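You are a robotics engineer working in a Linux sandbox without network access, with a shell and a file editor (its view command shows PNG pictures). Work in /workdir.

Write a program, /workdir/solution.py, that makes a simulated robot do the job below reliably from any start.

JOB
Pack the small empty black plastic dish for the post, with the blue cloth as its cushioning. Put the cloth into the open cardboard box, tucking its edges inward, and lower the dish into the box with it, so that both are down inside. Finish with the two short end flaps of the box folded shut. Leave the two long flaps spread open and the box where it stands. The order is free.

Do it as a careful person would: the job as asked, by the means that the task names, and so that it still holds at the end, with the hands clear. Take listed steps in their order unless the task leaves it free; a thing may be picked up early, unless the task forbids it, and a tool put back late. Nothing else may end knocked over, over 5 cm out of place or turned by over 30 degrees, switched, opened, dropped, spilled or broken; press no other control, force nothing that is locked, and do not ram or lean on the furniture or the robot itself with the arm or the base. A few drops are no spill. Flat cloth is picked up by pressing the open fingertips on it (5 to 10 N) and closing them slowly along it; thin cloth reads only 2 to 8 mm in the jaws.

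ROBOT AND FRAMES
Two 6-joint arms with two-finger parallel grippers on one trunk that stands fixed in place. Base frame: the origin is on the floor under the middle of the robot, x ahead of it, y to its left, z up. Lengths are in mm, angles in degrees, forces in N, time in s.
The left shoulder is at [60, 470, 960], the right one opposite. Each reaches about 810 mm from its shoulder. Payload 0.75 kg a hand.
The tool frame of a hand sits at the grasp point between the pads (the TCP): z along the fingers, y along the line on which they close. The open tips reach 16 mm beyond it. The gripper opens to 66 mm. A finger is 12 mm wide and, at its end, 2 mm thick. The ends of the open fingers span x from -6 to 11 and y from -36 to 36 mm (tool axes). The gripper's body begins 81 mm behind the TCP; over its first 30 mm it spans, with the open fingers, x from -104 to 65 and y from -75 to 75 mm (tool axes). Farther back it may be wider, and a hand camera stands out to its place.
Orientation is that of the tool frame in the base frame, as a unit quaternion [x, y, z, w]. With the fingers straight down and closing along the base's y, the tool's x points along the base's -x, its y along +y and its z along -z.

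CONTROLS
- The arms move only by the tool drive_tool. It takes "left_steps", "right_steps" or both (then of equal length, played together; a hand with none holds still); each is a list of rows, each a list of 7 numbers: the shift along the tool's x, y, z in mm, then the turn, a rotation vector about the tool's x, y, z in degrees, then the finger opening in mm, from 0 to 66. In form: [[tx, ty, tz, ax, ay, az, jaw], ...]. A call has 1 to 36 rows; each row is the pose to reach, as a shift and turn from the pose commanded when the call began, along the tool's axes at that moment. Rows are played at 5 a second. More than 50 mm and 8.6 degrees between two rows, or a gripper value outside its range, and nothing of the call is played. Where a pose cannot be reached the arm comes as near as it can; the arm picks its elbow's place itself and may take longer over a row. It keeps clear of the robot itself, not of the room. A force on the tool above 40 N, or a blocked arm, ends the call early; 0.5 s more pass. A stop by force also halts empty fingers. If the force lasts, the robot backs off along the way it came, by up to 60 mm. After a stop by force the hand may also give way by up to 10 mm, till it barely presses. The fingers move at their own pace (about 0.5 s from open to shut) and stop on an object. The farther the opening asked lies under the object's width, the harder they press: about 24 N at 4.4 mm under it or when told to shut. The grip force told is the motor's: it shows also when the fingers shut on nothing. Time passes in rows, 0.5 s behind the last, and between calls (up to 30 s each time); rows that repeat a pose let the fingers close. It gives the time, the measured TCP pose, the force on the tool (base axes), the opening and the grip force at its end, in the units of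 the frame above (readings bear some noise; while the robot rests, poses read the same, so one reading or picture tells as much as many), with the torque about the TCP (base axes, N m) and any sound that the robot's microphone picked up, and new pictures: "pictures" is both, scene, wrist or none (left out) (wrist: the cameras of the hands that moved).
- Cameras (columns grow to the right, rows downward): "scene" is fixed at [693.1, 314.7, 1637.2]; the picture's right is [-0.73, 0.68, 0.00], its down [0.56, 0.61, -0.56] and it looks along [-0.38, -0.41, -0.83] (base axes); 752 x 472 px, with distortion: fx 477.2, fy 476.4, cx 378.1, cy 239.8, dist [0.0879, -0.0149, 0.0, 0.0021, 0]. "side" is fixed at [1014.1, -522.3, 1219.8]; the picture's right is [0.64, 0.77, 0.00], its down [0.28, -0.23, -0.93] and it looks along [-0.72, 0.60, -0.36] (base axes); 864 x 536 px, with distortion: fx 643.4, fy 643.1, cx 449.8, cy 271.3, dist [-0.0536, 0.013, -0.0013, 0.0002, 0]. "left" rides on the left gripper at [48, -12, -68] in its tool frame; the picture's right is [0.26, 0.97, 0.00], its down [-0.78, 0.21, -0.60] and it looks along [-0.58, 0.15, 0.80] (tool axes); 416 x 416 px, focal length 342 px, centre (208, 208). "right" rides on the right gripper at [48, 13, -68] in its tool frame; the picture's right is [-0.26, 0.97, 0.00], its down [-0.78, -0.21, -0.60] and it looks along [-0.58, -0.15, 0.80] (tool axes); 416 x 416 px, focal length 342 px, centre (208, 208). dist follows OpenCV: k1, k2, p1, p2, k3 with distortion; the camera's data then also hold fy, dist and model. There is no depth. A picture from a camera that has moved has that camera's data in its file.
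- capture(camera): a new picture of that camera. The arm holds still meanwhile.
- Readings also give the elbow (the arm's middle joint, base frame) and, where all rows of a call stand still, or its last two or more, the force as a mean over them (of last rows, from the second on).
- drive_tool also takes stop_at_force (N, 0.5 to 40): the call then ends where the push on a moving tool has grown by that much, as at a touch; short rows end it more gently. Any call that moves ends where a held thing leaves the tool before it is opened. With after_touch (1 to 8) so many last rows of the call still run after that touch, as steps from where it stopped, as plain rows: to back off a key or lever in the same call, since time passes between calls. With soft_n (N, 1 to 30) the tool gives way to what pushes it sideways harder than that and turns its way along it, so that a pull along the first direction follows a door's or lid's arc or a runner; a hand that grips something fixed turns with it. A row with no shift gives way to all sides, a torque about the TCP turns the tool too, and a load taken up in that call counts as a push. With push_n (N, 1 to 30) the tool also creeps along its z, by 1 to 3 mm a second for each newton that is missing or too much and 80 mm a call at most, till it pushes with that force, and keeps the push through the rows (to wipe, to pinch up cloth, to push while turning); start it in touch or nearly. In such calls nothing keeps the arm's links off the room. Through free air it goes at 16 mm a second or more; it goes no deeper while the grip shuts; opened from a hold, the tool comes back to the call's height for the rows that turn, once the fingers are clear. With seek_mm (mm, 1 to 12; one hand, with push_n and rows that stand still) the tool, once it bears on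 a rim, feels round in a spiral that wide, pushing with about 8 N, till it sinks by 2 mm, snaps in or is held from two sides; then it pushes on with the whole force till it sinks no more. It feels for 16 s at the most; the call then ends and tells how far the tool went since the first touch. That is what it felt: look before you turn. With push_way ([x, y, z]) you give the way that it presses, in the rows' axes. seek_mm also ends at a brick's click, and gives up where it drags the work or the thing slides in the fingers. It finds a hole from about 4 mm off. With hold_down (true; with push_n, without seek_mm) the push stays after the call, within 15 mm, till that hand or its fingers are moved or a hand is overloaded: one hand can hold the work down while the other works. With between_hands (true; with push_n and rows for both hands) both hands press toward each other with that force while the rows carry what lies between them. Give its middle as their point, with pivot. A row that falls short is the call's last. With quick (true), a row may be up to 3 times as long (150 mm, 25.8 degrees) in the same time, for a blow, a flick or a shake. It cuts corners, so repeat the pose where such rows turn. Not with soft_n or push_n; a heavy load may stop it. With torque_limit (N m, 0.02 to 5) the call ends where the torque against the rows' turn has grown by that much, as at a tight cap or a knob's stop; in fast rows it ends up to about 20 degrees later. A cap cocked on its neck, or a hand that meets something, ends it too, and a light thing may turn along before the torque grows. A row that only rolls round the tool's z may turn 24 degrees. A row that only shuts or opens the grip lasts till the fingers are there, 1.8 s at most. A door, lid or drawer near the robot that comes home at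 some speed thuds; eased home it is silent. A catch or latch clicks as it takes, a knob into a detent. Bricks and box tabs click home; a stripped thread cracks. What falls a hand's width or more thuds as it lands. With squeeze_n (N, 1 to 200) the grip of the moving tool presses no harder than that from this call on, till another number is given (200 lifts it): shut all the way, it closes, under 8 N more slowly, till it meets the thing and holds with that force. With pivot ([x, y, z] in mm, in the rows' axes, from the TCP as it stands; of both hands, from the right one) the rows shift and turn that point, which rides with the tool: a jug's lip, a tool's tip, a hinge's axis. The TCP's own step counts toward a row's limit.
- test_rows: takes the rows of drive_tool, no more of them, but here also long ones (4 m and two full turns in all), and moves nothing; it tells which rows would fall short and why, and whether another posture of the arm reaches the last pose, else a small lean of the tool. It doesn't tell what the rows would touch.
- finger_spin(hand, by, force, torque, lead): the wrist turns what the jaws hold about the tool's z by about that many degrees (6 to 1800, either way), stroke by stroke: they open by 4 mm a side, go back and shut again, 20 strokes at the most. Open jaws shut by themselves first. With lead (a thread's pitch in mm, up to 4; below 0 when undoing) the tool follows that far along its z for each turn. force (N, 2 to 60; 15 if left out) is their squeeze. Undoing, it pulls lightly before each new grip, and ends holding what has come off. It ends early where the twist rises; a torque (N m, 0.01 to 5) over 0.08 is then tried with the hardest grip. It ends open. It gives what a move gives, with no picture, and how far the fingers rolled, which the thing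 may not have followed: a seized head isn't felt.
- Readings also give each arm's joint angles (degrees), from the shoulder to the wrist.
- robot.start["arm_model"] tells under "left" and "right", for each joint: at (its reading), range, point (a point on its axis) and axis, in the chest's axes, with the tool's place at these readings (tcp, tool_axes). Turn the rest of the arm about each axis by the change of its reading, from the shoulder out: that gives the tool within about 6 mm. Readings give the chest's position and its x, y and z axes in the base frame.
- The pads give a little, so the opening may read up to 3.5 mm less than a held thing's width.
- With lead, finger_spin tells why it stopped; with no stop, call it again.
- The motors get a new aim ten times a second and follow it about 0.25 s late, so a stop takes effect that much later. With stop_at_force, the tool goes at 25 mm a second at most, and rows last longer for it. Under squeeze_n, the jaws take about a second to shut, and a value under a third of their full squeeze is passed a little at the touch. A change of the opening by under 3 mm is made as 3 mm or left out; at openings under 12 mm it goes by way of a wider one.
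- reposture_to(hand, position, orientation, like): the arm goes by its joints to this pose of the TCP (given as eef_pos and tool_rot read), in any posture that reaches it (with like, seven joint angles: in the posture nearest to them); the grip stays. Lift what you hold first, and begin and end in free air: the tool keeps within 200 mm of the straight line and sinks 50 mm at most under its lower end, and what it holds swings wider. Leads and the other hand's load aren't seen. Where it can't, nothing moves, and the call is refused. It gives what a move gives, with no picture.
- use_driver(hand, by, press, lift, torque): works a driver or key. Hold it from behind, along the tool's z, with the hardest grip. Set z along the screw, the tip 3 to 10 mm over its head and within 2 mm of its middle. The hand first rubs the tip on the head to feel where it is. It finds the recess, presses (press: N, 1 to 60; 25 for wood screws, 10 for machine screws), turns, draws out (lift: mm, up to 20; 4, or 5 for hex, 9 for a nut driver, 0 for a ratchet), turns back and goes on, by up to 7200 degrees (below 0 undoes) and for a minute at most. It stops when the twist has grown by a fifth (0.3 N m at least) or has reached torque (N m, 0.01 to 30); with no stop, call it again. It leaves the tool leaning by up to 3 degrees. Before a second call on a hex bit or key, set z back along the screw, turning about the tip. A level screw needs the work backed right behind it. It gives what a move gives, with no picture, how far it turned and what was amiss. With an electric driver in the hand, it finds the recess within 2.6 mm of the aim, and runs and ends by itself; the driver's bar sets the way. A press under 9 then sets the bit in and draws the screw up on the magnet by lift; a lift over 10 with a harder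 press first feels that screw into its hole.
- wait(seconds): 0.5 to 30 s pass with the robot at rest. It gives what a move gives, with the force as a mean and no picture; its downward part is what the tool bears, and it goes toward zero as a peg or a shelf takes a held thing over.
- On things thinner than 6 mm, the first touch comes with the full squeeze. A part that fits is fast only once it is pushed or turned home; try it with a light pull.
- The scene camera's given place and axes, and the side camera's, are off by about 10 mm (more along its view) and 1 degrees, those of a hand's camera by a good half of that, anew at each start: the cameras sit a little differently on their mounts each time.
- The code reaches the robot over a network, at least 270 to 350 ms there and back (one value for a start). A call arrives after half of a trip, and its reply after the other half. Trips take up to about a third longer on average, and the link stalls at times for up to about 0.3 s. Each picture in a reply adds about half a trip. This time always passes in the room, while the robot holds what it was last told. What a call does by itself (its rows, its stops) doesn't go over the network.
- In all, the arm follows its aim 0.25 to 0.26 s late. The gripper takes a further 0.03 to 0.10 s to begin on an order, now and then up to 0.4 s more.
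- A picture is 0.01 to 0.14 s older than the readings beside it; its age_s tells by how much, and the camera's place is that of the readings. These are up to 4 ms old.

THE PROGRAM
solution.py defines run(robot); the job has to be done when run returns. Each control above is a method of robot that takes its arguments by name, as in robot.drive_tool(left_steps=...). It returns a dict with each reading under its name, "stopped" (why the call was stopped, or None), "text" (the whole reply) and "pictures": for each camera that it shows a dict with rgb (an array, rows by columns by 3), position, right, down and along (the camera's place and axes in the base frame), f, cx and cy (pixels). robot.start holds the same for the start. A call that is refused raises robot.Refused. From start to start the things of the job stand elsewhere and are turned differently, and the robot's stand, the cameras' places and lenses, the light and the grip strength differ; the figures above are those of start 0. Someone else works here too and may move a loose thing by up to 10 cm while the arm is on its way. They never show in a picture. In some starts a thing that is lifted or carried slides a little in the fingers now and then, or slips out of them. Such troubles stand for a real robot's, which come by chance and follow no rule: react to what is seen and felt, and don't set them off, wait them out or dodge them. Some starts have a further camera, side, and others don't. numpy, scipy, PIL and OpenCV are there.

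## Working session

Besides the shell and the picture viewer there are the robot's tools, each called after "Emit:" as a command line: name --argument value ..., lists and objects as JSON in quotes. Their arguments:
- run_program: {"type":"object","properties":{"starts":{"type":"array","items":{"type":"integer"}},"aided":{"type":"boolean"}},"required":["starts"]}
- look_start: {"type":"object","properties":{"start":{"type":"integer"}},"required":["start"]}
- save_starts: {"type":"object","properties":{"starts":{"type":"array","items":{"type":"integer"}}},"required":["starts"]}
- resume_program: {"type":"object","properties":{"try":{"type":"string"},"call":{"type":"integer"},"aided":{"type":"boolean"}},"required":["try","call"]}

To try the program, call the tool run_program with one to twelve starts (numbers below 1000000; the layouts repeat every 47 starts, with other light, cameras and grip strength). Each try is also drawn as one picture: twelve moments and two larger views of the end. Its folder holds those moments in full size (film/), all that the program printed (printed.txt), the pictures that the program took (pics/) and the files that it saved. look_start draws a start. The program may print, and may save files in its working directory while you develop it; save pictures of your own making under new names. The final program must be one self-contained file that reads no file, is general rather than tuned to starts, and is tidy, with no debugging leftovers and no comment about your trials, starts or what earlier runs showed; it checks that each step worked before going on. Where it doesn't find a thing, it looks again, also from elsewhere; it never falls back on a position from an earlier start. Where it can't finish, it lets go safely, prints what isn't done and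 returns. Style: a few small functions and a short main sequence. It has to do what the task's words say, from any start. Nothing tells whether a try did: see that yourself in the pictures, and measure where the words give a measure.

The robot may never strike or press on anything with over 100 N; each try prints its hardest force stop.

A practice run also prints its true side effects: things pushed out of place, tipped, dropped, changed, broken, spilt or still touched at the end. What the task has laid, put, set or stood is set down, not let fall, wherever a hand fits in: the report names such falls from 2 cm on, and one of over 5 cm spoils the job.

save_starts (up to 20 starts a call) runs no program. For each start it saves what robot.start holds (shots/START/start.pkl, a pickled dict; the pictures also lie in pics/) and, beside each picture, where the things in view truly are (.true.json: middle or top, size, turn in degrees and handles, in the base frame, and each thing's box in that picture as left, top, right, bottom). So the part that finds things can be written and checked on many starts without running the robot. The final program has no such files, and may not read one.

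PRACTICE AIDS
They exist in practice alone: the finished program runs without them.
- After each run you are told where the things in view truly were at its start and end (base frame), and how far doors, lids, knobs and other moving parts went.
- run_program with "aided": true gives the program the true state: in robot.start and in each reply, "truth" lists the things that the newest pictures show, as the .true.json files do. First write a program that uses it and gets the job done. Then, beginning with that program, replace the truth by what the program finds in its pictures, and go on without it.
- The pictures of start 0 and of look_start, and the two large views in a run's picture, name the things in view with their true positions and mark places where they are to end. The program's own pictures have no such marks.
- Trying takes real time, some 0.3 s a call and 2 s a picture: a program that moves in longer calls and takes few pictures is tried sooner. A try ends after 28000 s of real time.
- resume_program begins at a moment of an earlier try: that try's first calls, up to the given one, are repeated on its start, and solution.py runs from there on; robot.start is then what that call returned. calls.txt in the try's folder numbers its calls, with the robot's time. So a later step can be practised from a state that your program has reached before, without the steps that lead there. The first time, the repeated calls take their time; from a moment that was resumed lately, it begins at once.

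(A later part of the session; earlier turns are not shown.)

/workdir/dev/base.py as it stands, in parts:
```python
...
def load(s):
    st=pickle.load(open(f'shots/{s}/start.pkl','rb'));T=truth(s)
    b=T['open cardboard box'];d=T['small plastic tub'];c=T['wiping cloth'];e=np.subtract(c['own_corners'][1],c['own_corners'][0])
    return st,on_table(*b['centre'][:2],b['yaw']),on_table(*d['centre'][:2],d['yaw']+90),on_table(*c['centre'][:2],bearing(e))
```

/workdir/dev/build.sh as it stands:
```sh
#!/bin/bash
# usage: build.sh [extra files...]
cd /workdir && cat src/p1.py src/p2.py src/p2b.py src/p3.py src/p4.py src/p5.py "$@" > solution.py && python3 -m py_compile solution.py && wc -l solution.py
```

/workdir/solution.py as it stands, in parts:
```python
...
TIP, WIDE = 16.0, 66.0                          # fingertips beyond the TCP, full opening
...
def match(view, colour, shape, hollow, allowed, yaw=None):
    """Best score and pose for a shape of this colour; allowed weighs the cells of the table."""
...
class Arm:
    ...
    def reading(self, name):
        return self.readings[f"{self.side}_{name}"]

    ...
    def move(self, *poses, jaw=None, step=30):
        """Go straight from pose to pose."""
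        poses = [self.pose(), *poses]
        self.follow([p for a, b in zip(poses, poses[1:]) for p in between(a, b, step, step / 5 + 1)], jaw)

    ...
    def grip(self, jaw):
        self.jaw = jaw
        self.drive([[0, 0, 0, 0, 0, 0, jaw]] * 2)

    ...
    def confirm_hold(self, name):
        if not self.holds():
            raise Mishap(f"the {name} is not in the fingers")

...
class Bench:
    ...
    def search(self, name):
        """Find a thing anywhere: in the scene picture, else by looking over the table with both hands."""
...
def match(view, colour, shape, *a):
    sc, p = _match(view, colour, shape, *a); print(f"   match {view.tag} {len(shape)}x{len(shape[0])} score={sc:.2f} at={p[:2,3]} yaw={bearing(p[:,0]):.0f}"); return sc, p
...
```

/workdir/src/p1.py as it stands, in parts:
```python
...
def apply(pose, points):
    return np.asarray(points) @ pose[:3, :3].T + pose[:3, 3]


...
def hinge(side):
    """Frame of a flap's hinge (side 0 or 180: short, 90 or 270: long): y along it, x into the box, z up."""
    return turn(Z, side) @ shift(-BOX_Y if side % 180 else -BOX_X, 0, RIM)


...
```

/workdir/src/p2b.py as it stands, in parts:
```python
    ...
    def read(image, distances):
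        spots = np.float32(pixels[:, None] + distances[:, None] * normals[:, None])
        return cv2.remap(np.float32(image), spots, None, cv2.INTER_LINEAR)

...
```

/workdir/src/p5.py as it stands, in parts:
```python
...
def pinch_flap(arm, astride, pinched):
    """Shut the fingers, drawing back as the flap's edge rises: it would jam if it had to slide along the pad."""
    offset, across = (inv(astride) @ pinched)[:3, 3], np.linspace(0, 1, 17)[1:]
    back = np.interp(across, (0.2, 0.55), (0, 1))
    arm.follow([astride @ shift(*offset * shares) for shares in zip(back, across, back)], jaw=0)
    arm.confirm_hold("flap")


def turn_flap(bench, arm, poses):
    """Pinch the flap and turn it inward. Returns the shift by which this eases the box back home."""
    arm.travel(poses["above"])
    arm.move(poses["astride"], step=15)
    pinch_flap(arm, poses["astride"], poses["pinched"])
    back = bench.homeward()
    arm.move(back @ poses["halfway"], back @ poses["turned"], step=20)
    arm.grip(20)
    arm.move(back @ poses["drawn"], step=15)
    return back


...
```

Emit:
run_program --starts '[31,78,125,24,71,118,15,62,109,37,12,6]' --aided true

```text
start 31: the program ran to its end; ended at 95 s after 44 calls; force stops 0; side effects: none; picture: runs/034_start31/film.png
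truly, at the start (base frame, mm): wiping cloth middle [608.0, -214.0, 764.0], its own corners [[593.0, -24.0, 764.0], [424.0, -221.0, 765.0], [620.0, -395.0, 764.0], [790.0, -198.0, 765.0]], 100% lying open; box top [424.0, -49.0, 767.0], turned -118.0 degrees; small plastic tub middle [577.0, 57.0, 780.0], turned -143.0 degrees; left box flap middle [478.0, 54.0, 870.0], turned to -30.0 degrees (shut 90.0, open -12.0); right box flap middle [369.0, -151.0, 870.0], turned to -30.0 degrees (shut 90.0, open -12.0); front box flap middle [351.0, -10.0, 854.0], turned to -80.0 degrees (shut 90.0, open -12.0); open cardboard box middle [424.0, -49.0, 804.0], turned -118.0 degrees; rear box flap middle [496.0, -87.0, 854.0], turned to -80.0 degrees (shut 90.0, open -12.0)
truly, at the end (base frame, mm): wiping cloth middle [608.0, -214.0, 764.0], its own corners [[593.0, -24.0, 764.0], [424.0, -221.0, 765.0], [620.0, -395.0, 764.0], [790.0, -198.0, 765.0]], 100% lying open; box top [429.0, -48.0, 767.0], turned -117.0 degrees; small plastic tub middle [577.0, 57.0, 780.0], turned -143.0 degrees; left box flap middle [463.0, 18.0, 848.0], turned to 90.0 degrees (shut 90.0, open -12.0); right box flap middle [395.0, -114.0, 848.0], turned to 90.0 degrees (shut 90.0, open -12.0)
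truly, parts that move: left box flap turns from 90 (shut) to -12 (open) degrees: -30 at the start, -30.4 to 90 on the way, 90 at the end; right box flap turns from 90 (shut) to -12 (open) degrees: -30 at the start, -30 to 90 on the way, 90 at the end; front box flap turns from 90 (shut) to -12 (open) degrees: -80 at the start, -80 to -80 on the way, -80 at the end; rear box flap turns from 90 (shut) to -12 (open) degrees: -80 at the start, -80 to -80 on the way, -80 at the end

start 78: the program ran to its end; ended at 100 s after 44 calls; force stops 0; side effects: none; picture: runs/034_start78/film.png
truly, at the start (base frame, mm): wiping cloth middle [608.0, -214.0, 764.0], its own corners [[593.0, -24.0, 764.0], [424.0, -221.0, 765.0], [620.0, -395.0, 764.0], [790.0, -198.0, 765.0]], 100% lying open; box top [424.0, -49.0, 767.0], turned -118.0 degrees; small plastic tub middle [577.0, 57.0, 780.0], turned -143.0 degrees; left box flap middle [478.0, 54.0, 870.0], turned to -30.0 degrees (shut 90.0, open -12.0); right box flap middle [369.0, -151.0, 870.0], turned to -30.0 degrees (shut 90.0, open -12.0); front box flap middle [351.0, -10.0, 854.0], turned to -80.0 degrees (shut 90.0, open -12.0); rear box flap middle [496.0, -87.0, 854.0], turned to -80.0 degrees (shut 90.0, open -12.0); open cardboard box middle [424.0, -49.0, 804.0], turned -118.0 degrees
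truly, at the end (base frame, mm): wiping cloth middle [608.0, -214.0, 764.0], its own corners [[593.0, -24.0, 764.0], [424.0, -221.0, 765.0], [620.0, -395.0, 764.0], [790.0, -198.0, 765.0]], 100% lying open; box top [432.0, -54.0, 767.0], turned -116.0 degrees; small plastic tub middle [577.0, 57.0, 780.0], turned -143.0 degrees; left box flap middle [464.0, 13.0, 848.0], turned to 90.0 degrees (shut 90.0, open -12.0); right box flap middle [399.0, -120.0, 848.0], turned to 90.0 degrees (shut 90.0, open -12.0)
truly, parts that move: left box flap turns from 90 (shut) to -12 (open) degrees: -30 at the start, -30.3 to 90 on the way, 90 at the end; right box flap turns from 90 (shut) to -12 (open) degrees: -30 at the start, -30 to 90 on the way, 90 at the end; front box flap turns from 90 (shut) to -12 (open) degrees: -80 at the start, -80 to -80 on the way, -80 at the end; rear box flap turns from 90 (shut) to -12 (open) degrees: -80 at the start, -80 to -80 on the way, -80 at the end

start 125: the program ran to its end; ended at 101 s after 44 calls; force stops 0; side effects: none; picture: runs/034_start125/film.png
truly, at the start (base frame, mm): wiping cloth middle [608.0, -214.0, 764.0], its own corners [[593.0, -24.0, 764.0], [424.0, -221.0, 765.0], [620.0, -395.0, 764.0], [790.0, -198.0, 765.0]], 100% lying open; box top [424.0, -49.0, 767.0], turned -118.0 degrees; small plastic tub middle [577.0, 57.0, 780.0], turned -143.0 degrees; left box flap middle [478.0, 54.0, 870.0], turned to -30.0 degrees (shut 90.0, open -12.0); right box flap middle [369.0, -151.0, 870.0], turned to -30.0 degrees (shut 90.0, open -12.0); rear box flap middle [496.0, -87.0, 854.0], turned to -80.0 degrees (shut 90.0, open -12.0); front box flap middle [351.0, -10.0, 854.0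], turned to -80.0 degrees (shut 90.0, open -12.0); open cardboard box middle [424.0, -49.0, 804.0], turned -118.0 degrees
truly, at the end (base frame, mm): wiping cloth middle [608.0, -214.0, 764.0], its own corners [[593.0, -24.0, 764.0], [424.0, -221.0, 765.0], [620.0, -395.0, 764.0], [790.0, -198.0, 765.0]], 100% lying open; box top [430.0, -49.0, 767.0], turned -116.0 degrees; small plastic tub middle [577.0, 57.0, 780.0], turned -143.0 degrees; left box flap middle [462.0, 17.0, 848.0], turned to 90.0 degrees (shut 90.0, open -12.0); right box flap middle [397.0, -115.0, 848.0], turned to 90.0 degrees (shut 90.0, open -12.0)
truly, parts that move: left box flap turns from 90 (shut) to -12 (open) degrees: -30 at the start, -30.1 to 90 on the way, 90 at the end; right box flap turns from 90 (shut) to -12 (open) degrees: -30 at the start, -30 to 90 on the way, 90 at the end; rear box flap turns from 90 (shut) to -12 (open) degrees: -80 at the start, -80 to -80 on the way, -80 at the end; front box flap turns from 90 (shut) to -12 (open) degrees: -80 at the start, -80 to -80 on the way, -80 at the end

start 24: the program ran to its end; ended at 98 s after 43 calls; force stops 0; side effects: none; picture: runs/034_start24/film.png
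truly, at the start (base frame, mm): wiping cloth middle [682.0, 129.0, 764.0], its own corners [[536.0, 253.0, 764.0], [556.0, -7.0, 765.0], [818.0, 9.0, 764.0], [799.0, 269.0, 765.0]], 100% lying open; box top [472.0, 23.0, 767.0], turned 87.0 degrees; small plastic tub middle [583.0, 354.0, 780.0], turned -73.0 degrees; left box flap middle [465.0, -93.0, 870.0], turned to -30.0 degrees (shut 90.0, open -12.0); right box flap middle [479.0, 139.0, 870.0], turned to -30.0 degrees (shut 90.0, open -12.0); rear box flap middle [390.0, 28.0, 854.0], turned to -80.0 degrees (shut 90.0, open -12.0); front box flap middle [554.0, 18.0, 854.0], turned to -80.0 degrees (shut 90.0, open -12.0); open cardboard box middle [472.0, 23.0, 804.0], turned 87.0 degrees
truly, at the end (base frame, mm): wiping cloth middle [682.0, 129.0, 764.0], its own corners [[536.0, 253.0, 764.0], [556.0, -7.0, 765.0], [818.0, 9.0, 764.0], [799.0, 269.0, 765.0]], 100% lying open; box top [473.0, 26.0, 767.0], turned 87.0 degrees; small plastic tub middle [583.0, 354.0, 780.0], turned -73.0 degrees; left box flap middle [469.0, -48.0, 848.0], turned to 90.0 degrees (shut 90.0, open -12.0); right box flap middle [477.0, 99.0, 848.0], turned to 90.0 degrees (shut 90.0, open -12.0)
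truly, parts that move: left box flap turns from 90 (shut) to -12 (open) degrees: -30 at the start, -30 to 90 on the way, 90 at the end; right box flap turns from 90 (shut) to -12 (open) degrees: -30 at the start, -30 to 90 on the way, 90 at the end; rear box flap turns from 90 (shut) to -12 (open) degrees: -80 at the start, -80 to -80 on the way, -80 at the end; front box flap turns from 90 (shut) to -12 (open) degrees: -80 at the start, -80 to -80 on the way, -80 at the end

start 71: the program ran to its end; ended at 105 s after 44 calls; force stops 0; side effects: none; picture: runs/034_start71/film.png
truly, at the start (base frame, mm): wiping cloth middle [682.0, 129.0, 764.0], its own corners [[536.0, 253.0, 764.0], [556.0, -7.0, 765.0], [818.0, 9.0, 764.0], [799.0, 269.0, 765.0]], 100% lying open; box top [472.0, 23.0, 767.0], turned 87.0 degrees; small plastic tub middle [583.0, 354.0, 780.0], turned -73.0 degrees; left box flap middle [465.0, -93.0, 870.0], turned to -30.0 degrees (shut 90.0, open -12.0); right box flap middle [479.0, 139.0, 870.0], turned to -30.0 degrees (shut 90.0, open -12.0); rear box flap middle [390.0, 28.0, 854.0], turned to -80.0 degrees (shut 90.0, open -12.0); front box flap middle [554.0, 18.0, 854.0], turned to -80.0 degrees (shut 90.0, open -12.0); open cardboard box middle [472.0, 23.0, 804.0], turned 87.0 degrees
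truly, at the end (base frame, mm): wiping cloth middle [682.0, 129.0, 764.0], its own corners [[536.0, 253.0, 764.0], [556.0, -7.0, 765.0], [818.0, 9.0, 764.0], [799.0, 269.0, 765.0]], 100% lying open; box top [473.0, 21.0, 767.0], turned 83.0 degrees; small plastic tub middle [583.0, 354.0, 780.0], turned -73.0 degrees; left box flap middle [464.0, -52.0, 848.0], turned to 90.0 degrees (shut 90.0, open -12.0); right box flap middle [482.0, 95.0, 848.0], turned to 90.0 degrees (shut 90.0, open -12.0)
truly, parts that move: left box flap turns from 90 (shut) to -12 (open) degrees: -30 at the start, -30 to 90 on the way, 90 at the end; right box flap turns from 90 (shut) to -12 (open) degrees: -30 at the start, -30.2 to 90 on the way, 90 at the end; rear box flap turns from 90 (shut) to -12 (open) degrees: -80 at the start, -80 to -80 on the way, -80 at the end; front box flap turns from 90 (shut) to -12 (open) degrees: -80 at the start, -80 to -80 on the way, -80 at the end

start 118: the program ran to its end; ended at 112 s after 47 calls; force stops 0; side effects: none; picture: runs/034_start118/film.png
truly, at the start (base frame, mm): wiping cloth middle [682.0, 129.0, 764.0], its own corners [[536.0, 253.0, 764.0], [556.0, -7.0, 765.0], [818.0, 9.0, 764.0], [799.0, 269.0, 765.0]], 100% lying open; box top [472.0, 23.0, 767.0], turned 87.0 degrees; small plastic tub middle [583.0, 354.0, 780.0], turned -73.0 degrees; left box flap middle [465.0, -93.0, 870.0], turned to -30.0 degrees (shut 90.0, open -12.0); right box flap middle [479.0, 139.0, 870.0], turned to -30.0 degrees (shut 90.0, open -12.0); rear box flap middle [390.0, 28.0, 854.0], turned to -80.0 degrees (shut 90.0, open -12.0); front box flap middle [554.0, 18.0, 854.0], turned to -80.0 degrees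 (shut 90.0, open -12.0); open cardboard box middle [472.0, 23.0, 804.0], turned 87.0 degrees
truly, at the end (base frame, mm): wiping cloth middle [682.0, 129.0, 764.0], its own corners [[536.0, 253.0, 764.0], [556.0, -7.0, 765.0], [818.0, 9.0, 764.0], [799.0, 269.0, 765.0]], 100% lying open; box top [474.0, 29.0, 767.0], turned 87.0 degrees; small plastic tub middle [583.0, 354.0, 780.0], turned -73.0 degrees; left box flap middle [470.0, -45.0, 848.0], turned to 90.0 degrees (shut 90.0, open -12.0); right box flap middle [478.0, 102.0, 848.0], turned to 90.0 degrees (shut 90.0, open -12.0)
truly, parts that move: left box flap turns from 90 (shut) to -12 (open) degrees: -30 at the start, -30 to 90 on the way, 90 at the end; right box flap turns from 90 (shut) to -12 (open) degrees: -30 at the start, -30 to 90 on the way, 90 at the end; rear box flap turns from 90 (shut) to -12 (open) degrees: -80 at the start, -80 to -80 on the way, -80 at the end; front box flap turns from 90 (shut) to -12 (open) degrees: -80 at the start, -80 to -80 on the way, -80 at the end

start 15: the program ran to its end; ended at 87 s after 43 calls; force stops 0; side effects: none; picture: runs/034_start15/film.png
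truly, at the start (base frame, mm): wiping cloth middle [644.0, -250.0, 764.0], its own corners [[629.0, -59.0, 764.0], [459.0, -256.0, 765.0], [656.0, -430.0, 764.0], [826.0, -234.0, 765.0]], 100% lying open; box top [429.0, -88.0, 767.0], turned -123.0 degrees; small plastic tub middle [610.0, 83.0, 780.0], turned -178.0 degrees; left box flap middle [492.0, 9.0, 870.0], turned to -30.0 degrees (shut 90.0, open -12.0); right box flap middle [365.0, -184.0, 870.0], turned to -30.0 degrees (shut 90.0, open -12.0); rear box flap middle [497.0, -133.0, 854.0], turned to -80.0 degrees (shut 90.0, open -12.0); front box flap middle [360.0, -43.0, 854.0], turned to -80.0 degrees (shut 90.0, open -12.0); open cardboard box middle [429.0, -88.0, 804.0], turned -123.0 degrees
truly, at the end (base frame, mm): wiping cloth middle [644.0, -250.0, 764.0], its own corners [[629.0, -59.0, 764.0], [459.0, -256.0, 765.0], [656.0, -430.0, 764.0], [826.0, -234.0, 765.0]], 100% lying open; box top [433.0, -77.0, 767.0], turned -124.0 degrees; small plastic tub middle [610.0, 83.0, 780.0], turned -178.0 degrees; left box flap middle [475.0, -16.0, 848.0], turned to 90.0 degrees (shut 90.0, open -12.0); right box flap middle [392.0, -139.0, 848.0], turned to 90.0 degrees (shut 90.0, open -12.0); rear box flap middle [501.0, -123.0, 854.0], turned to -80.0 degrees (shut 90.0, open -12.0)
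truly, parts that move: left box flap turns from 90 (shut) to -12 (open) degrees: -30 at the start, -30.2 to 90 on the way, 90 at the end; right box flap turns from 90 (shut) to -12 (open) degrees: -30 at the start, -30 to 90 on the way, 90 at the end; rear box flap turns from 90 (shut) to -12 (open) degrees: -80 at the start, -80 to -80 on the way, -80 at the end; front box flap turns from 90 (shut) to -12 (open) degrees: -80 at the start, -80 to -80 on the way, -80 at the end

start 62: the program ran to its end; ended at 88 s after 43 calls; force stops 0; side effects: none; picture: runs/034_start62/film.png
truly, at the start (base frame, mm): wiping cloth middle [644.0, -250.0, 764.0], its own corners [[629.0, -59.0, 764.0], [459.0, -256.0, 765.0], [656.0, -430.0, 764.0], [826.0, -234.0, 765.0]], 100% lying open; box top [429.0, -88.0, 767.0], turned -123.0 degrees; small plastic tub middle [610.0, 83.0, 780.0], turned -178.0 degrees; left box flap middle [492.0, 9.0, 870.0], turned to -30.0 degrees (shut 90.0, open -12.0); right box flap middle [365.0, -184.0, 870.0], turned to -30.0 degrees (shut 90.0, open -12.0); front box flap middle [360.0, -43.0, 854.0], turned to -80.0 degrees (shut 90.0, open -12.0); open cardboard box middle [429.0, -88.0, 804.0], turned -123.0 degrees; rear box flap middle [497.0, -133.0, 854.0], turned to -80.0 degrees (shut 90.0, open -12.0)
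truly, at the end (base frame, mm): wiping cloth middle [644.0, -250.0, 764.0], its own corners [[629.0, -59.0, 764.0], [459.0, -256.0, 765.0], [656.0, -430.0, 764.0], [826.0, -234.0, 765.0]], 100% lying open; box top [435.0, -78.0, 767.0], turned -124.0 degrees; small plastic tub middle [610.0, 83.0, 780.0], turned -178.0 degrees; left box flap middle [477.0, -17.0, 848.0], turned to 90.0 degrees (shut 90.0, open -12.0); right box flap middle [393.0, -139.0, 848.0], turned to 90.0 degrees (shut 90.0, open -12.0); rear box flap middle [503.0, -124.0, 854.0], turned to -80.0 degrees (shut 90.0, open -12.0)
truly, parts that move: left box flap turns from 90 (shut) to -12 (open) degrees: -30 at the start, -30.1 to 90 on the way, 90 at the end; right box flap turns from 90 (shut) to -12 (open) degrees: -30 at the start, -30 to 90 on the way, 90 at the end; front box flap turns from 90 (shut) to -12 (open) degrees: -80 at the start, -80 to -80 on the way, -80 at the end; rear box flap turns from 90 (shut) to -12 (open) degrees: -80 at the start, -80 to -80 on the way, -80 at the end

start 109: the program ran to its end; ended at 93 s after 43 calls; force stops 0; side effects: none; picture: runs/034_start109/film.png
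truly, at the start (base frame, mm): wiping cloth middle [644.0, -250.0, 764.0], its own corners [[629.0, -59.0, 764.0], [459.0, -256.0, 765.0], [656.0, -430.0, 764.0], [826.0, -234.0, 765.0]], 100% lying open; box top [429.0, -88.0, 767.0], turned -123.0 degrees; small plastic tub middle [610.0, 83.0, 780.0], turned -178.0 degrees; left box flap middle [492.0, 9.0, 870.0], turned to -30.0 degrees (shut 90.0, open -12.0); right box flap middle [365.0, -184.0, 870.0], turned to -30.0 degrees (shut 90.0, open -12.0); front box flap middle [360.0, -43.0, 854.0], turned to -80.0 degrees (shut 90.0, open -12.0); rear box flap middle [497.0, -133.0, 854.0], turned to -80.0 degrees (shut 90.0, open -12.0); open cardboard box middle [429.0, -88.0, 804.0], turned -123.0 degrees
truly, at the end (base frame, mm): wiping cloth middle [644.0, -250.0, 764.0], its own corners [[629.0, -59.0, 764.0], [459.0, -256.0, 765.0], [656.0, -430.0, 764.0], [826.0, -234.0, 765.0]], 100% lying open; box top [436.0, -75.0, 767.0], turned -124.0 degrees; small plastic tub middle [610.0, 83.0, 780.0], turned -178.0 degrees; left box flap middle [477.0, -14.0, 848.0], turned to 90.0 degrees (shut 90.0, open -12.0); right box flap middle [396.0, -137.0, 848.0], turned to 90.0 degrees (shut 90.0, open -12.0); rear box flap middle [505.0, -121.0, 854.0], turned to -80.0 degrees (shut 90.0, open -12.0)
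truly, parts that move: left box flap turns from 90 (shut) to -12 (open) degrees: -30 at the start, -30.3 to 90 on the way, 90 at the end; right box flap turns from 90 (shut) to -12 (open) degrees: -30 at the start, -30 to 90 on the way, 90 at the end; front box flap turns from 90 (shut) to -12 (open) degrees: -80 at the start, -80 to -80 on the way, -80 at the end; rear box flap turns from 90 (shut) to -12 (open) degrees: -80 at the start, -80 to -80 on the way, -80 at the end

start 37: the program ran to its end; ended at 88 s after 44 calls; force stops 0; side effects: none; picture: runs/034_start37/film.png
truly, at the start (base frame, mm): wiping cloth middle [644.0, -179.0, 764.0], its own corners [[629.0, 12.0, 764.0], [459.0, -185.0, 765.0], [656.0, -360.0, 764.0], [826.0, -163.0, 765.0]], 100% lying open; box top [451.0, -13.0, 767.0], turned 72.0 degrees; small plastic tub middle [581.0, 141.0, 780.0], turned -51.0 degrees; left box flap middle [415.0, -123.0, 870.0], turned to -30.0 degrees (shut 90.0, open -12.0); right box flap middle [487.0, 98.0, 870.0], turned to -30.0 degrees (shut 90.0, open -12.0); rear box flap middle [373.0, 13.0, 854.0], turned to -80.0 degrees (shut 90.0, open -12.0); front box flap middle [529.0, -38.0, 854.0], turned to -80.0 degrees (shut 90.0, open -12.0); open cardboard box middle [451.0, -13.0, 804.0], turned 72.0 degrees
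truly, at the end (base frame, mm): wiping cloth middle [644.0, -179.0, 764.0], its own corners [[629.0, 12.0, 764.0], [459.0, -185.0, 765.0], [656.0, -360.0, 764.0], [826.0, -163.0, 765.0]], 100% lying open; box top [447.0, -17.0, 767.0], turned 69.0 degrees; small plastic tub middle [581.0, 141.0, 780.0], turned -51.0 degrees; left box flap middle [420.0, -86.0, 848.0], turned to 90.0 degrees (shut 90.0, open -12.0); right box flap middle [474.0, 52.0, 848.0], turned to 90.0 degrees (shut 90.0, open -12.0)
truly, parts that move: left box flap turns from 90 (shut) to -12 (open) degrees: -30 at the start, -30 to 90 on the way, 90 at the end; right box flap turns from 90 (shut) to -12 (open) degrees: -30 at the start, -30 to 90 on the way, 90 at the end; rear box flap turns from 90 (shut) to -12 (open) degrees: -80 at the start, -80 to -80 on the way, -80 at the end; front box flap turns from 90 (shut) to -12 (open) degrees: -80 at the start, -80 to -80 on the way, -80 at the end

start 12: the program ran to its end; ended at 98 s after 43 calls; force stops 0; side effects: none; picture: runs/034_start12/film.png
truly, at the start (base frame, mm): wiping cloth middle [682.0, 128.0, 764.0], its own corners [[536.0, 253.0, 764.0], [556.0, -7.0, 765.0], [818.0, 9.0, 764.0], [799.0, 268.0, 765.0]], 100% lying open; box top [421.0, 74.0, 767.0], turned 105.0 degrees; small plastic tub middle [530.0, 338.0, 780.0], turned -1.0 degrees; left box flap middle [450.0, -38.0, 870.0], turned to -30.0 degrees (shut 90.0, open -12.0); right box flap middle [392.0, 186.0, 870.0], turned to -30.0 degrees (shut 90.0, open -12.0); rear box flap middle [342.0, 53.0, 854.0], turned to -80.0 degrees (shut 90.0, open -12.0); front box flap middle [500.0, 95.0, 854.0], turned to -80.0 degrees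 (shut 90.0, open -12.0); open cardboard box middle [421.0, 74.0, 804.0], turned 105.0 degrees
truly, at the end (base frame, mm): wiping cloth middle [682.0, 128.0, 764.0], its own corners [[536.0, 253.0, 764.0], [556.0, -7.0, 765.0], [818.0, 9.0, 764.0], [799.0, 268.0, 765.0]], 100% lying open; box top [423.0, 61.0, 767.0], turned 102.0 degrees; small plastic tub middle [530.0, 338.0, 780.0], turned -1.0 degrees; left box flap middle [437.0, -12.0, 848.0], turned to 90.0 degrees (shut 90.0, open -12.0); right box flap middle [408.0, 133.0, 848.0], turned to 90.0 degrees (shut 90.0, open -12.0); rear box flap middle [342.0, 44.0, 854.0], turned to -80.0 degrees (shut 90.0, open -12.0)
truly, parts that move: left box flap turns from 90 (shut) to -12 (open) degrees: -30 at the start, -30 to 90 on the way, 90 at the end; right box flap turns from 90 (shut) to -12 (open) degrees: -30 at the start, -30.1 to 90 on the way, 90 at the end; rear box flap turns from 90 (shut) to -12 (open) degrees: -80 at the start, -80 to -80 on the way, -80 at the end; front box flap turns from 90 (shut) to -12 (open) degrees: -80 at the start, -80 to -80 on the way, -80 at the end

start 6: the program ran to its end; ended at 96 s after 44 calls; force stops 0; side effects: none; picture: runs/034_start6/film.png
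truly, at the start (base frame, mm): wiping cloth middle [608.0, -214.0, 764.0], its own corners [[593.0, -24.0, 764.0], [424.0, -221.0, 765.0], [620.0, -395.0, 764.0], [790.0, -198.0, 765.0]], 100% lying open; box top [418.0, -53.0, 767.0], turned -159.0 degrees; small plastic tub middle [624.0, 67.0, 780.0], turned 83.0 degrees; left box flap middle [526.0, -12.0, 870.0], turned to -30.0 degrees (shut 90.0, open -12.0); right box flap middle [310.0, -95.0, 870.0], turned to -30.0 degrees (shut 90.0, open -12.0); front box flap middle [389.0, 23.0, 854.0], turned to -80.0 degrees (shut 90.0, open -12.0); rear box flap middle [447.0, -129.0, 854.0], turned to -80.0 degrees (shut 90.0, open -12.0); open cardboard box middle [418.0, -53.0, 804.0], turned -159.0 degrees
truly, at the end (base frame, mm): wiping cloth middle [608.0, -214.0, 764.0], its own corners [[593.0, -24.0, 764.0], [424.0, -221.0, 765.0], [620.0, -395.0, 764.0], [790.0, -198.0, 765.0]], 100% lying open; box top [430.0, -47.0, 767.0], turned -157.0 degrees; small plastic tub middle [624.0, 67.0, 780.0], turned 83.0 degrees; left box flap middle [498.0, -19.0, 848.0], turned to 90.0 degrees (shut 90.0, open -12.0); right box flap middle [361.0, -76.0, 848.0], turned to 90.0 degrees (shut 90.0, open -12.0); rear box flap middle [461.0, -123.0, 854.0], turned to -80.0 degrees (shut 90.0, open -12.0)
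truly, parts that move: left box flap turns from 90 (shut) to -12 (open) degrees: -30 at the start, -30.2 to 90 on the way, 90 at the end; right box flap turns from 90 (shut) to -12 (open) degrees: -30 at the start, -30 to 90 on the way, 90 at the end; front box flap turns from 90 (shut) to -12 (open) degrees: -80 at the start, -80 to -80 on the way, -80 at the end; rear box flap turns from 90 (shut) to -12 (open) degrees: -80 at the start, -80 to -80 on the way, -80 at the end
```

```bash
cd /workdir; cp dev/clean_030.py solution.py; cat > dev/fs.py <<'EOF'
import sys,re
# one line per flap fold: arm, lean of astride, then (jaw, z error, box shift, flap angle) after each stage
for d in sys.argv[1:]:
    out=[];prev=None;cur=None;stage=None
    for l in open(d+'/printed.txt'):
        if 'STOP' in l or l.startswith(('Trouble','Not done','Traceback')): out.append('  !!'+l.strip()[:60]+l.split('STOP')[-1][:70].strip()*('STOP' in l))
        m=re.match(r"\s+plan (\w+) \{'astride': '\[.*?([\d.]+)\] (\d+)'",l)
        if m: cur=f"{m.group(1)[0]} z{float(m.group(2)):.0f} lean{m.group(3)}"
        k=re.search(r"^#\d+ \w (\S+) .*err=\[(.*?)\] F=\[(.*?)\] jaw=([\d.]+)/",l)
        if k: stage=(k.group(1),float(k.group(2).split()[2]),float(k.group(4)))
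        t=re.search(r"TRUE box \[([-\d.]+), ([-\d.]+), ([-\d.]+)\] ([-\d.]+) (\d+) flaps \[([-\d.]+), ([-\d.]+)",l)
        if t:
            g=[float(v) for v in t.groups()]
            if stage and 'flap' in stage[0] and 'press' not in stage[0] and not stage[0].startswith('grip'):
                if cur: out.append('  '+cur); cur=None
                out[-1]+=" | j%.0f e%.0f b%.0f t%d f%d/%d"%(stage[2],stage[1],((g[0]-prev[0])**2+(g[1]-prev[1])**2)**.5,g[4],g[5],g[6])
            prev=g; stage=None
    print(d.split('/')[-1]); print('\n'.join(out))
EOF
python3 dev/fs.py runs/034_*; python3 dev/t43.py src | awk '{ for(i=1;i<=NF;i++) if ($i=="||") {NF=i-1; break}; print }' | awk '{print}' | sort -t' ' -k1,1n | grep -E 'lean -?(2[5-9]|[34][0-9])|sp (2|3[0-5])'
```

```text
034_start109
  r z879 lean9 | j66 e1 b0 t0 f-30/-30 | j2 e1 b6 t0 f-30/-1 | j2 e7 b1 t2 f-30/38 | j20 e-4 b0 t0 f-30/38
  r z881 lean28 | j66 e1 b0 t0 f-30/90 | j2 e3 b10 t0 f29/90 | j2 e2 b4 t0 f43/90 | j20 e2 b0 t0 f43/90
034_start118
  l z881 lean34 | j66 e0 b0 t0 f-30/-30 | j2 e1 b2 t0 f28/-29 | j2 e1 b4 t0 f40/-29 | j20 e4 b0 t0 f40/-29
  l z877 lean25 | j66 e-1 b0 t0 f90/-29 | j2 e1 b0 t0 f90/-1 | j2 e5 b2 t3 f90/39 | j20 e-1 b0 t0 f90/37
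034_start12
  l z878 lean23 | j66 e0 b0 t0 f-30/-30 | j2 e3 b8 t1 f20/-30 | j2 e5 b4 t0 f39/-30 | j20 e4 b0 t0 f39/-30
  l z879 lean12 | j66 e-0 b0 t0 f90/-30 | j2 e0 b5 t0 f90/0 | j2 e-2 b4 t1 f90/38 | j20 e-4 b0 t0 f90/38
034_start125
  r z878 lean18 | j66 e-0 b0 t0 f-30/-30 | j2 e0 b1 t0 f-30/0 | j2 e4 b1 t1 f-30/36 | j20 e-4 b0 t0 f-30/36
  l z877 lean32 | j66 e-0 b0 t0 f-30/90 | j2 e1 b9 t0 f5/90 | j2 e6 b9 t0 f38/90 | j20 e-1 b0 t0 f38/90
034_start15
  r z879 lean10 | j66 e-0 b0 t0 f-30/-30 | j2 e2 b4 t0 f-30/-1 | j2 e7 b1 t1 f-30/38 | j20 e-2 b0 t0 f-30/38
  r z882 lean29 | j66 e1 b0 t0 f-30/90 | j2 e4 b9 t0 f29/90 | j2 e4 b5 t0 f40/90 | j20 e5 b0 t0 f40/90
034_start24
  l z879 lean36 | j66 e0 b0 t0 f-30/-30 | j2 e2 b1 t0 f25/-29 | j2 e2 b1 t0 f37/-29 | j20 e4 b0 t0 f37/-29
  l z877 lean26 | j64 e-0 b0 t0 f90/-29 | j2 e1 b1 t0 f90/0 | j2 e4 b0 t1 f90/39 | j20 e-2 b0 t0 f90/38
034_start31
  r z878 lean19 | j66 e0 b0 t0 f-30/-30 | j2 e0 b2 t0 f-30/0 | j2 e3 b3 t2 f-30/37 | j20 e-4 b0 t0 f-30/37
  l z878 lean24 | j66 e-0 b0 t0 f-30/90 | j2 e2 b4 t0 f0/90 | j2 e7 b2 t0 f39/90 | j20 e2 b0 t0 f39/90
034_start37
  l z878 lean23 | j66 e1 b0 t0 f-30/-30 | j2 e2 b3 t0 f-30/0 | j2 e-0 b3 t0 f-30/37 | j20 e2 b0 t0 f-30/37
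  l z876 lean32 | j66 e-0 b0 t0 f-30/90 | j2 e2 b5 t0 f17/90 | j2 e5 b4 t1 f38/90 | j20 e3 b0 t0 f38/90
034_start6
  r z879 lean13 | j66 e1 b0 t0 f-30/-30 | j2 e1 b1 t0 f-30/0 | j2 e-1 b2 t1 f-30/38 | j20 e-4 b0 t0 f-30/38
  l z875 lean29 | j66 e-0 b0 t0 f-30/90 | j2 e3 b6 t1 f13/90 | j2 e1 b3 t0 f40/90 | j20 e6 b0 t0 f40/90
034_start62
  r z879 lean10 | j66 e-0 b0 t0 f-30/-30 | j2 e-1 b4 t0 f-30/0 | j2 e5 b2 t1 f-30/37 | j20 e-6 b0 t0 f-30/37
  r z882 lean29 | j66 e1 b0 t0 f-30/90 | j2 e2 b6 t0 f29/90 | j2 e3 b2 t1 f40/90 | j20 e4 b0 t0 f40/90
034_start71
  r z876 lean37 | j66 e2 b0 t0 f-30/-30 | j2 e2 b2 t0 f0/-30 | j2 e3 b0 t1 f33/-30 | j20 e0 b0 t0 f33/-30
  l z877 lean25 | j66 e-0 b0 t0 f90/-30 | j2 e2 b3 t0 f90/0 | j2 e5 b3 t0 f90/39 | j20 e1 b0 t0 f90/39
034_start78
  r z878 lean20 | j66 e1 b0 t0 f-30/-30 | j2 e0 b2 t0 f-30/0 | j2 e3 b4 t2 f-30/38 | j20 e-5 b0 t0 f-30/38
  l z876 lean32 | j66 e0 b0 t0 f-30/90 | j2 e0 b6 t0 f5/90 | j2 e7 b8 t0 f39/90 | j20 e-1 b0 t0 f39/90
6 0 l d664 c 3.5 lean 28 st 13 sp 40 span 575 room 10 str 0
17 180 l d655 c 3.1 lean -26 st 13 sp 39 span 572 room 10 str 0
24 180 l d542 c 3.9 lean 26 st -0 sp 39 span 581 room 12 str 4(draw,0)
31 0 l d595 c 4.0 lean 25 st 0 sp 39 span 581 room 11 str 4(draw,0)
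37 0 l d682 c 6.4 lean -27 st 20 sp 38 span 575 room 7 str 0
37 180 l d573 c 3.7 lean 26 st 1 sp 40 span 581 room 12 str 4(draw,0)
42 180 l d658 c 3.0 lean 26 st 13 sp 40 span 572 room 10 str 0
43 0 l d674 c 5.8 lean -27 st 11 sp 38 span 581 room 9 str 4(abov,0)
43 180 l d653 c 2.9 lean 27 st 2 sp 38 span 573 room 10 str 0
```

```bash
cd /workdir; cat > dev/t44.py <<'EOF'
import sys,glob,pickle,re,numpy as np
src=''.join(open(f'/workdir/src/{n}.py').read() for n in ('p1','p2','p2b','p3','p4','p5')); exec(src)
cases=[]
for d in sorted(glob.glob('/workdir/runs/0[123][0-9]_*')):
    try: L,J=pickle.load(open(d+'/log.pkl','rb'))
    except Exception: continue
    by={e['tag']:e for e in L}; tag=None; tl=None
    for l in open(d+'/printed.txt'):
        m=re.match(r"\s+fit (\S+) ",l)
        if m: tag=m.group(1)
        m=re.match(r"\s+flap (\d+) expected ([-\d.]+) reads ([-\d]+)",l)
        if m and tag in by and 'cam' in by[tag] and 'shape' in by[tag]:
            e=by[tag]; end=int(m.group(1)); T=e['truth']
            h=apply(e['fit']@hinge(end),(0,0,0))
            f=min((T[n+' box flap'] for n in('left','right') if n+' box flap' in T),key=lambda t:norm(np.array(t['centre'])-h))
            cases.append((d.split('/')[-1],tag,end,float(m.group(2)),int(m.group(3)),f['now'],e))
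print(len(cases))
pickle.dump(cases,open('/workdir/dev/flapcases.pkl','wb'))
for c in cases:
    if abs(c[4]-c[5])>10: print(c[:6])
EOF
python3 dev/t44.py; ls runs/033_start125 | head -30
```

```text
501
('013_start4', '052_right', 0, -30.0, -20, -30.1)
('021_start75', '064_right', 0, -30.0, -18, -30.1)
('021_start75', '090_right', 180, 90.0, 32, 47.5)
('022_start119', '089_right', 180, 90.0, 86, 44.5)
('022_start119', '100_right', 180, 86.0, 68, 44.5)
('023_start131', '067_left', 180, -30.0, 12, -29.9)
('033_start125', '042_right', 180, 90.0, 92, -80.0)
calls.txt
film
film.png
fit_004_right.png
fit_006_right.png
fit_023_right.png
fit_025_right.png
fit_042_right.png
log.pkl
pics
printed.txt
solution.py
```

```bash
cd /workdir; python3 - <<'EOF'
import cv2,numpy as np
fs=['runs/033_start125/fit_042_right.png','runs/022_start119/fit_089_right.png','runs/023_start131/fit_067_left.png']
cv2.imwrite('dev/m.png',np.hstack([cv2.resize(cv2.imread(f),(520,520)) for f in fs]))
EOF
```

```text
(no output)
```

View /workdir/dev/m.png

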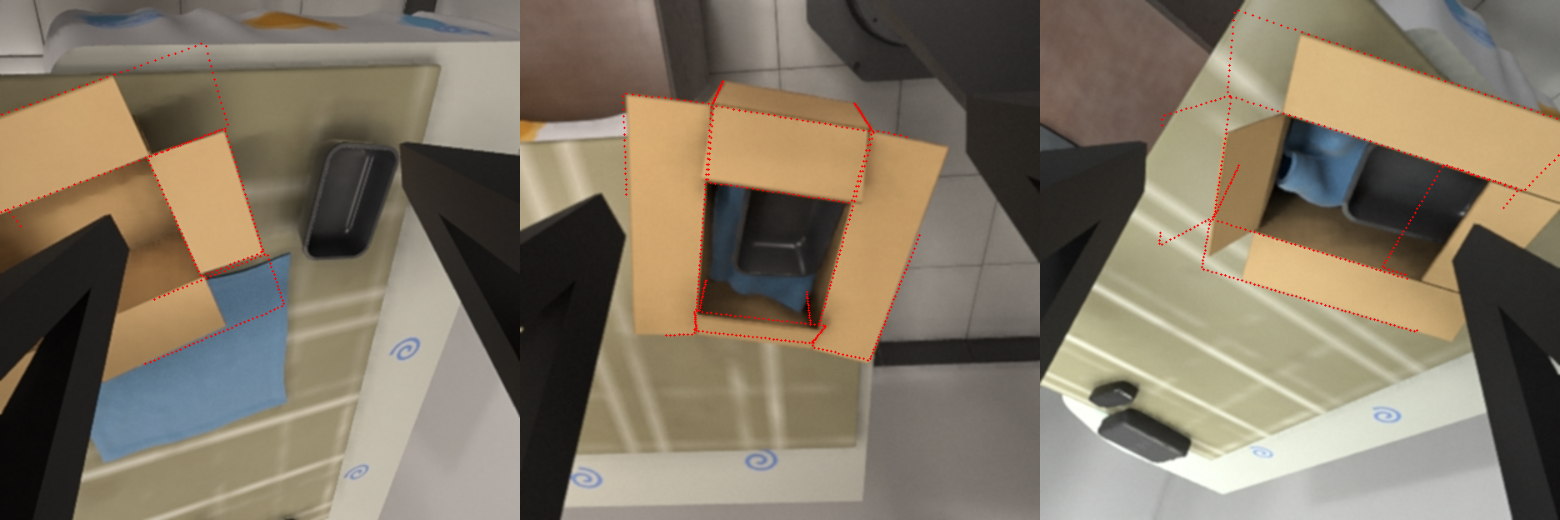

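```bash
cd /workdir; python3 - <<'EOF'
p='src/p5.py'; s=open(p).read()
s=s.replace('''for shares in zip(back, across, back)], jaw=0)
    arm.confirm_hold("flap")
''','''for shares in zip(back, across, back)], jaw=0)
    if arm.reading("opening") > 5:              # the flap is wedged between the fingers
        arm.move(astride, jaw=WIDE, step=5)
    arm.confirm_hold("flap")
''')
s=s.replace('''back @ poses["turned"], step=20)
    arm.grip(20)''','''back @ poses["turned"], step=20)
    arm.confirm_hold("flap")
    arm.grip(20)''')
open(p,'w').write(s)
EOF
dev/build.sh; cp solution.py dev/clean_035.py; rm -rf src_bak_035; cp -r src src_bak_035; diff dev/clean_030.py solution.py; awk 'length>120' solution.py | wc -l; python3 -m pyflakes solution.py 2>&1 | head
```

```text
1087 solution.py
991,996c991,998
<         side = 0.68 * FLAP * np.sin(np.radians(start - angle))
<         return {"above": (arm.eased(on_flap(at, start, 70, side, hand)), WIDE, obstacles),
<                 "astride": (on_flap(at, start, 16, side, hand), WIDE, obstacles),
<                 "pinched": (on_flap(at, start, 16, 0, hand), 0, obstacles),
<                 "halfway": (on_flap(at, (start + stop) / 2, 16, 0, hand), 0, obstacles),
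<                 "turned": (on_flap(at, stop, 16, 0, hand), 0, obstacles),
---
>         skew = np.radians(start - angle)
>         side, rise = 0.62 * FLAP * np.sin(skew), FLAP * max(0.87 - np.cos(skew), 0)
>         radius = max(16, 8 + rise)
>         return {"above": (arm.eased(on_flap(at, start, 70 - rise, side, hand)), WIDE, obstacles),
>                 "astride": (on_flap(at, start, radius - rise, side, hand), WIDE, obstacles),
>                 "pinched": (on_flap(at, start, radius, 0, hand), 0, obstacles),
>                 "halfway": (on_flap(at, (start + stop) / 2, radius, 0, hand), 0, obstacles),
>                 "turned": (on_flap(at, stop, radius, 0, hand), 0, obstacles),
1009a1012,1021
> def pinch_flap(arm, astride, pinched):
>     """Shut the fingers, drawing back as the flap's edge rises: it would jam if it had to slide along the pad."""
>     offset, across = (inv(astride) @ pinched)[:3, 3], np.linspace(0, 1, 17)[1:]
>     back = np.interp(across, (0.2, 0.55), (0, 1))
>     arm.follow([astride @ shift(*offset * shares) for shares in zip(back, across, back)], jaw=0)
>     if arm.reading("opening") > 5:              # the flap is wedged between the fingers
>         arm.move(astride, jaw=WIDE, step=5)
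>     arm.confirm_hold("flap")
> 
> 
1014,1015c1026
<     arm.move(poses["pinched"], jaw=0, step=2)
<     arm.confirm_hold("flap")
---
>     pinch_flap(arm, poses["astride"], poses["pinched"])
1017a1029
>     arm.confirm_hold("flap")
0
python3.13: No module named pyflakes
```

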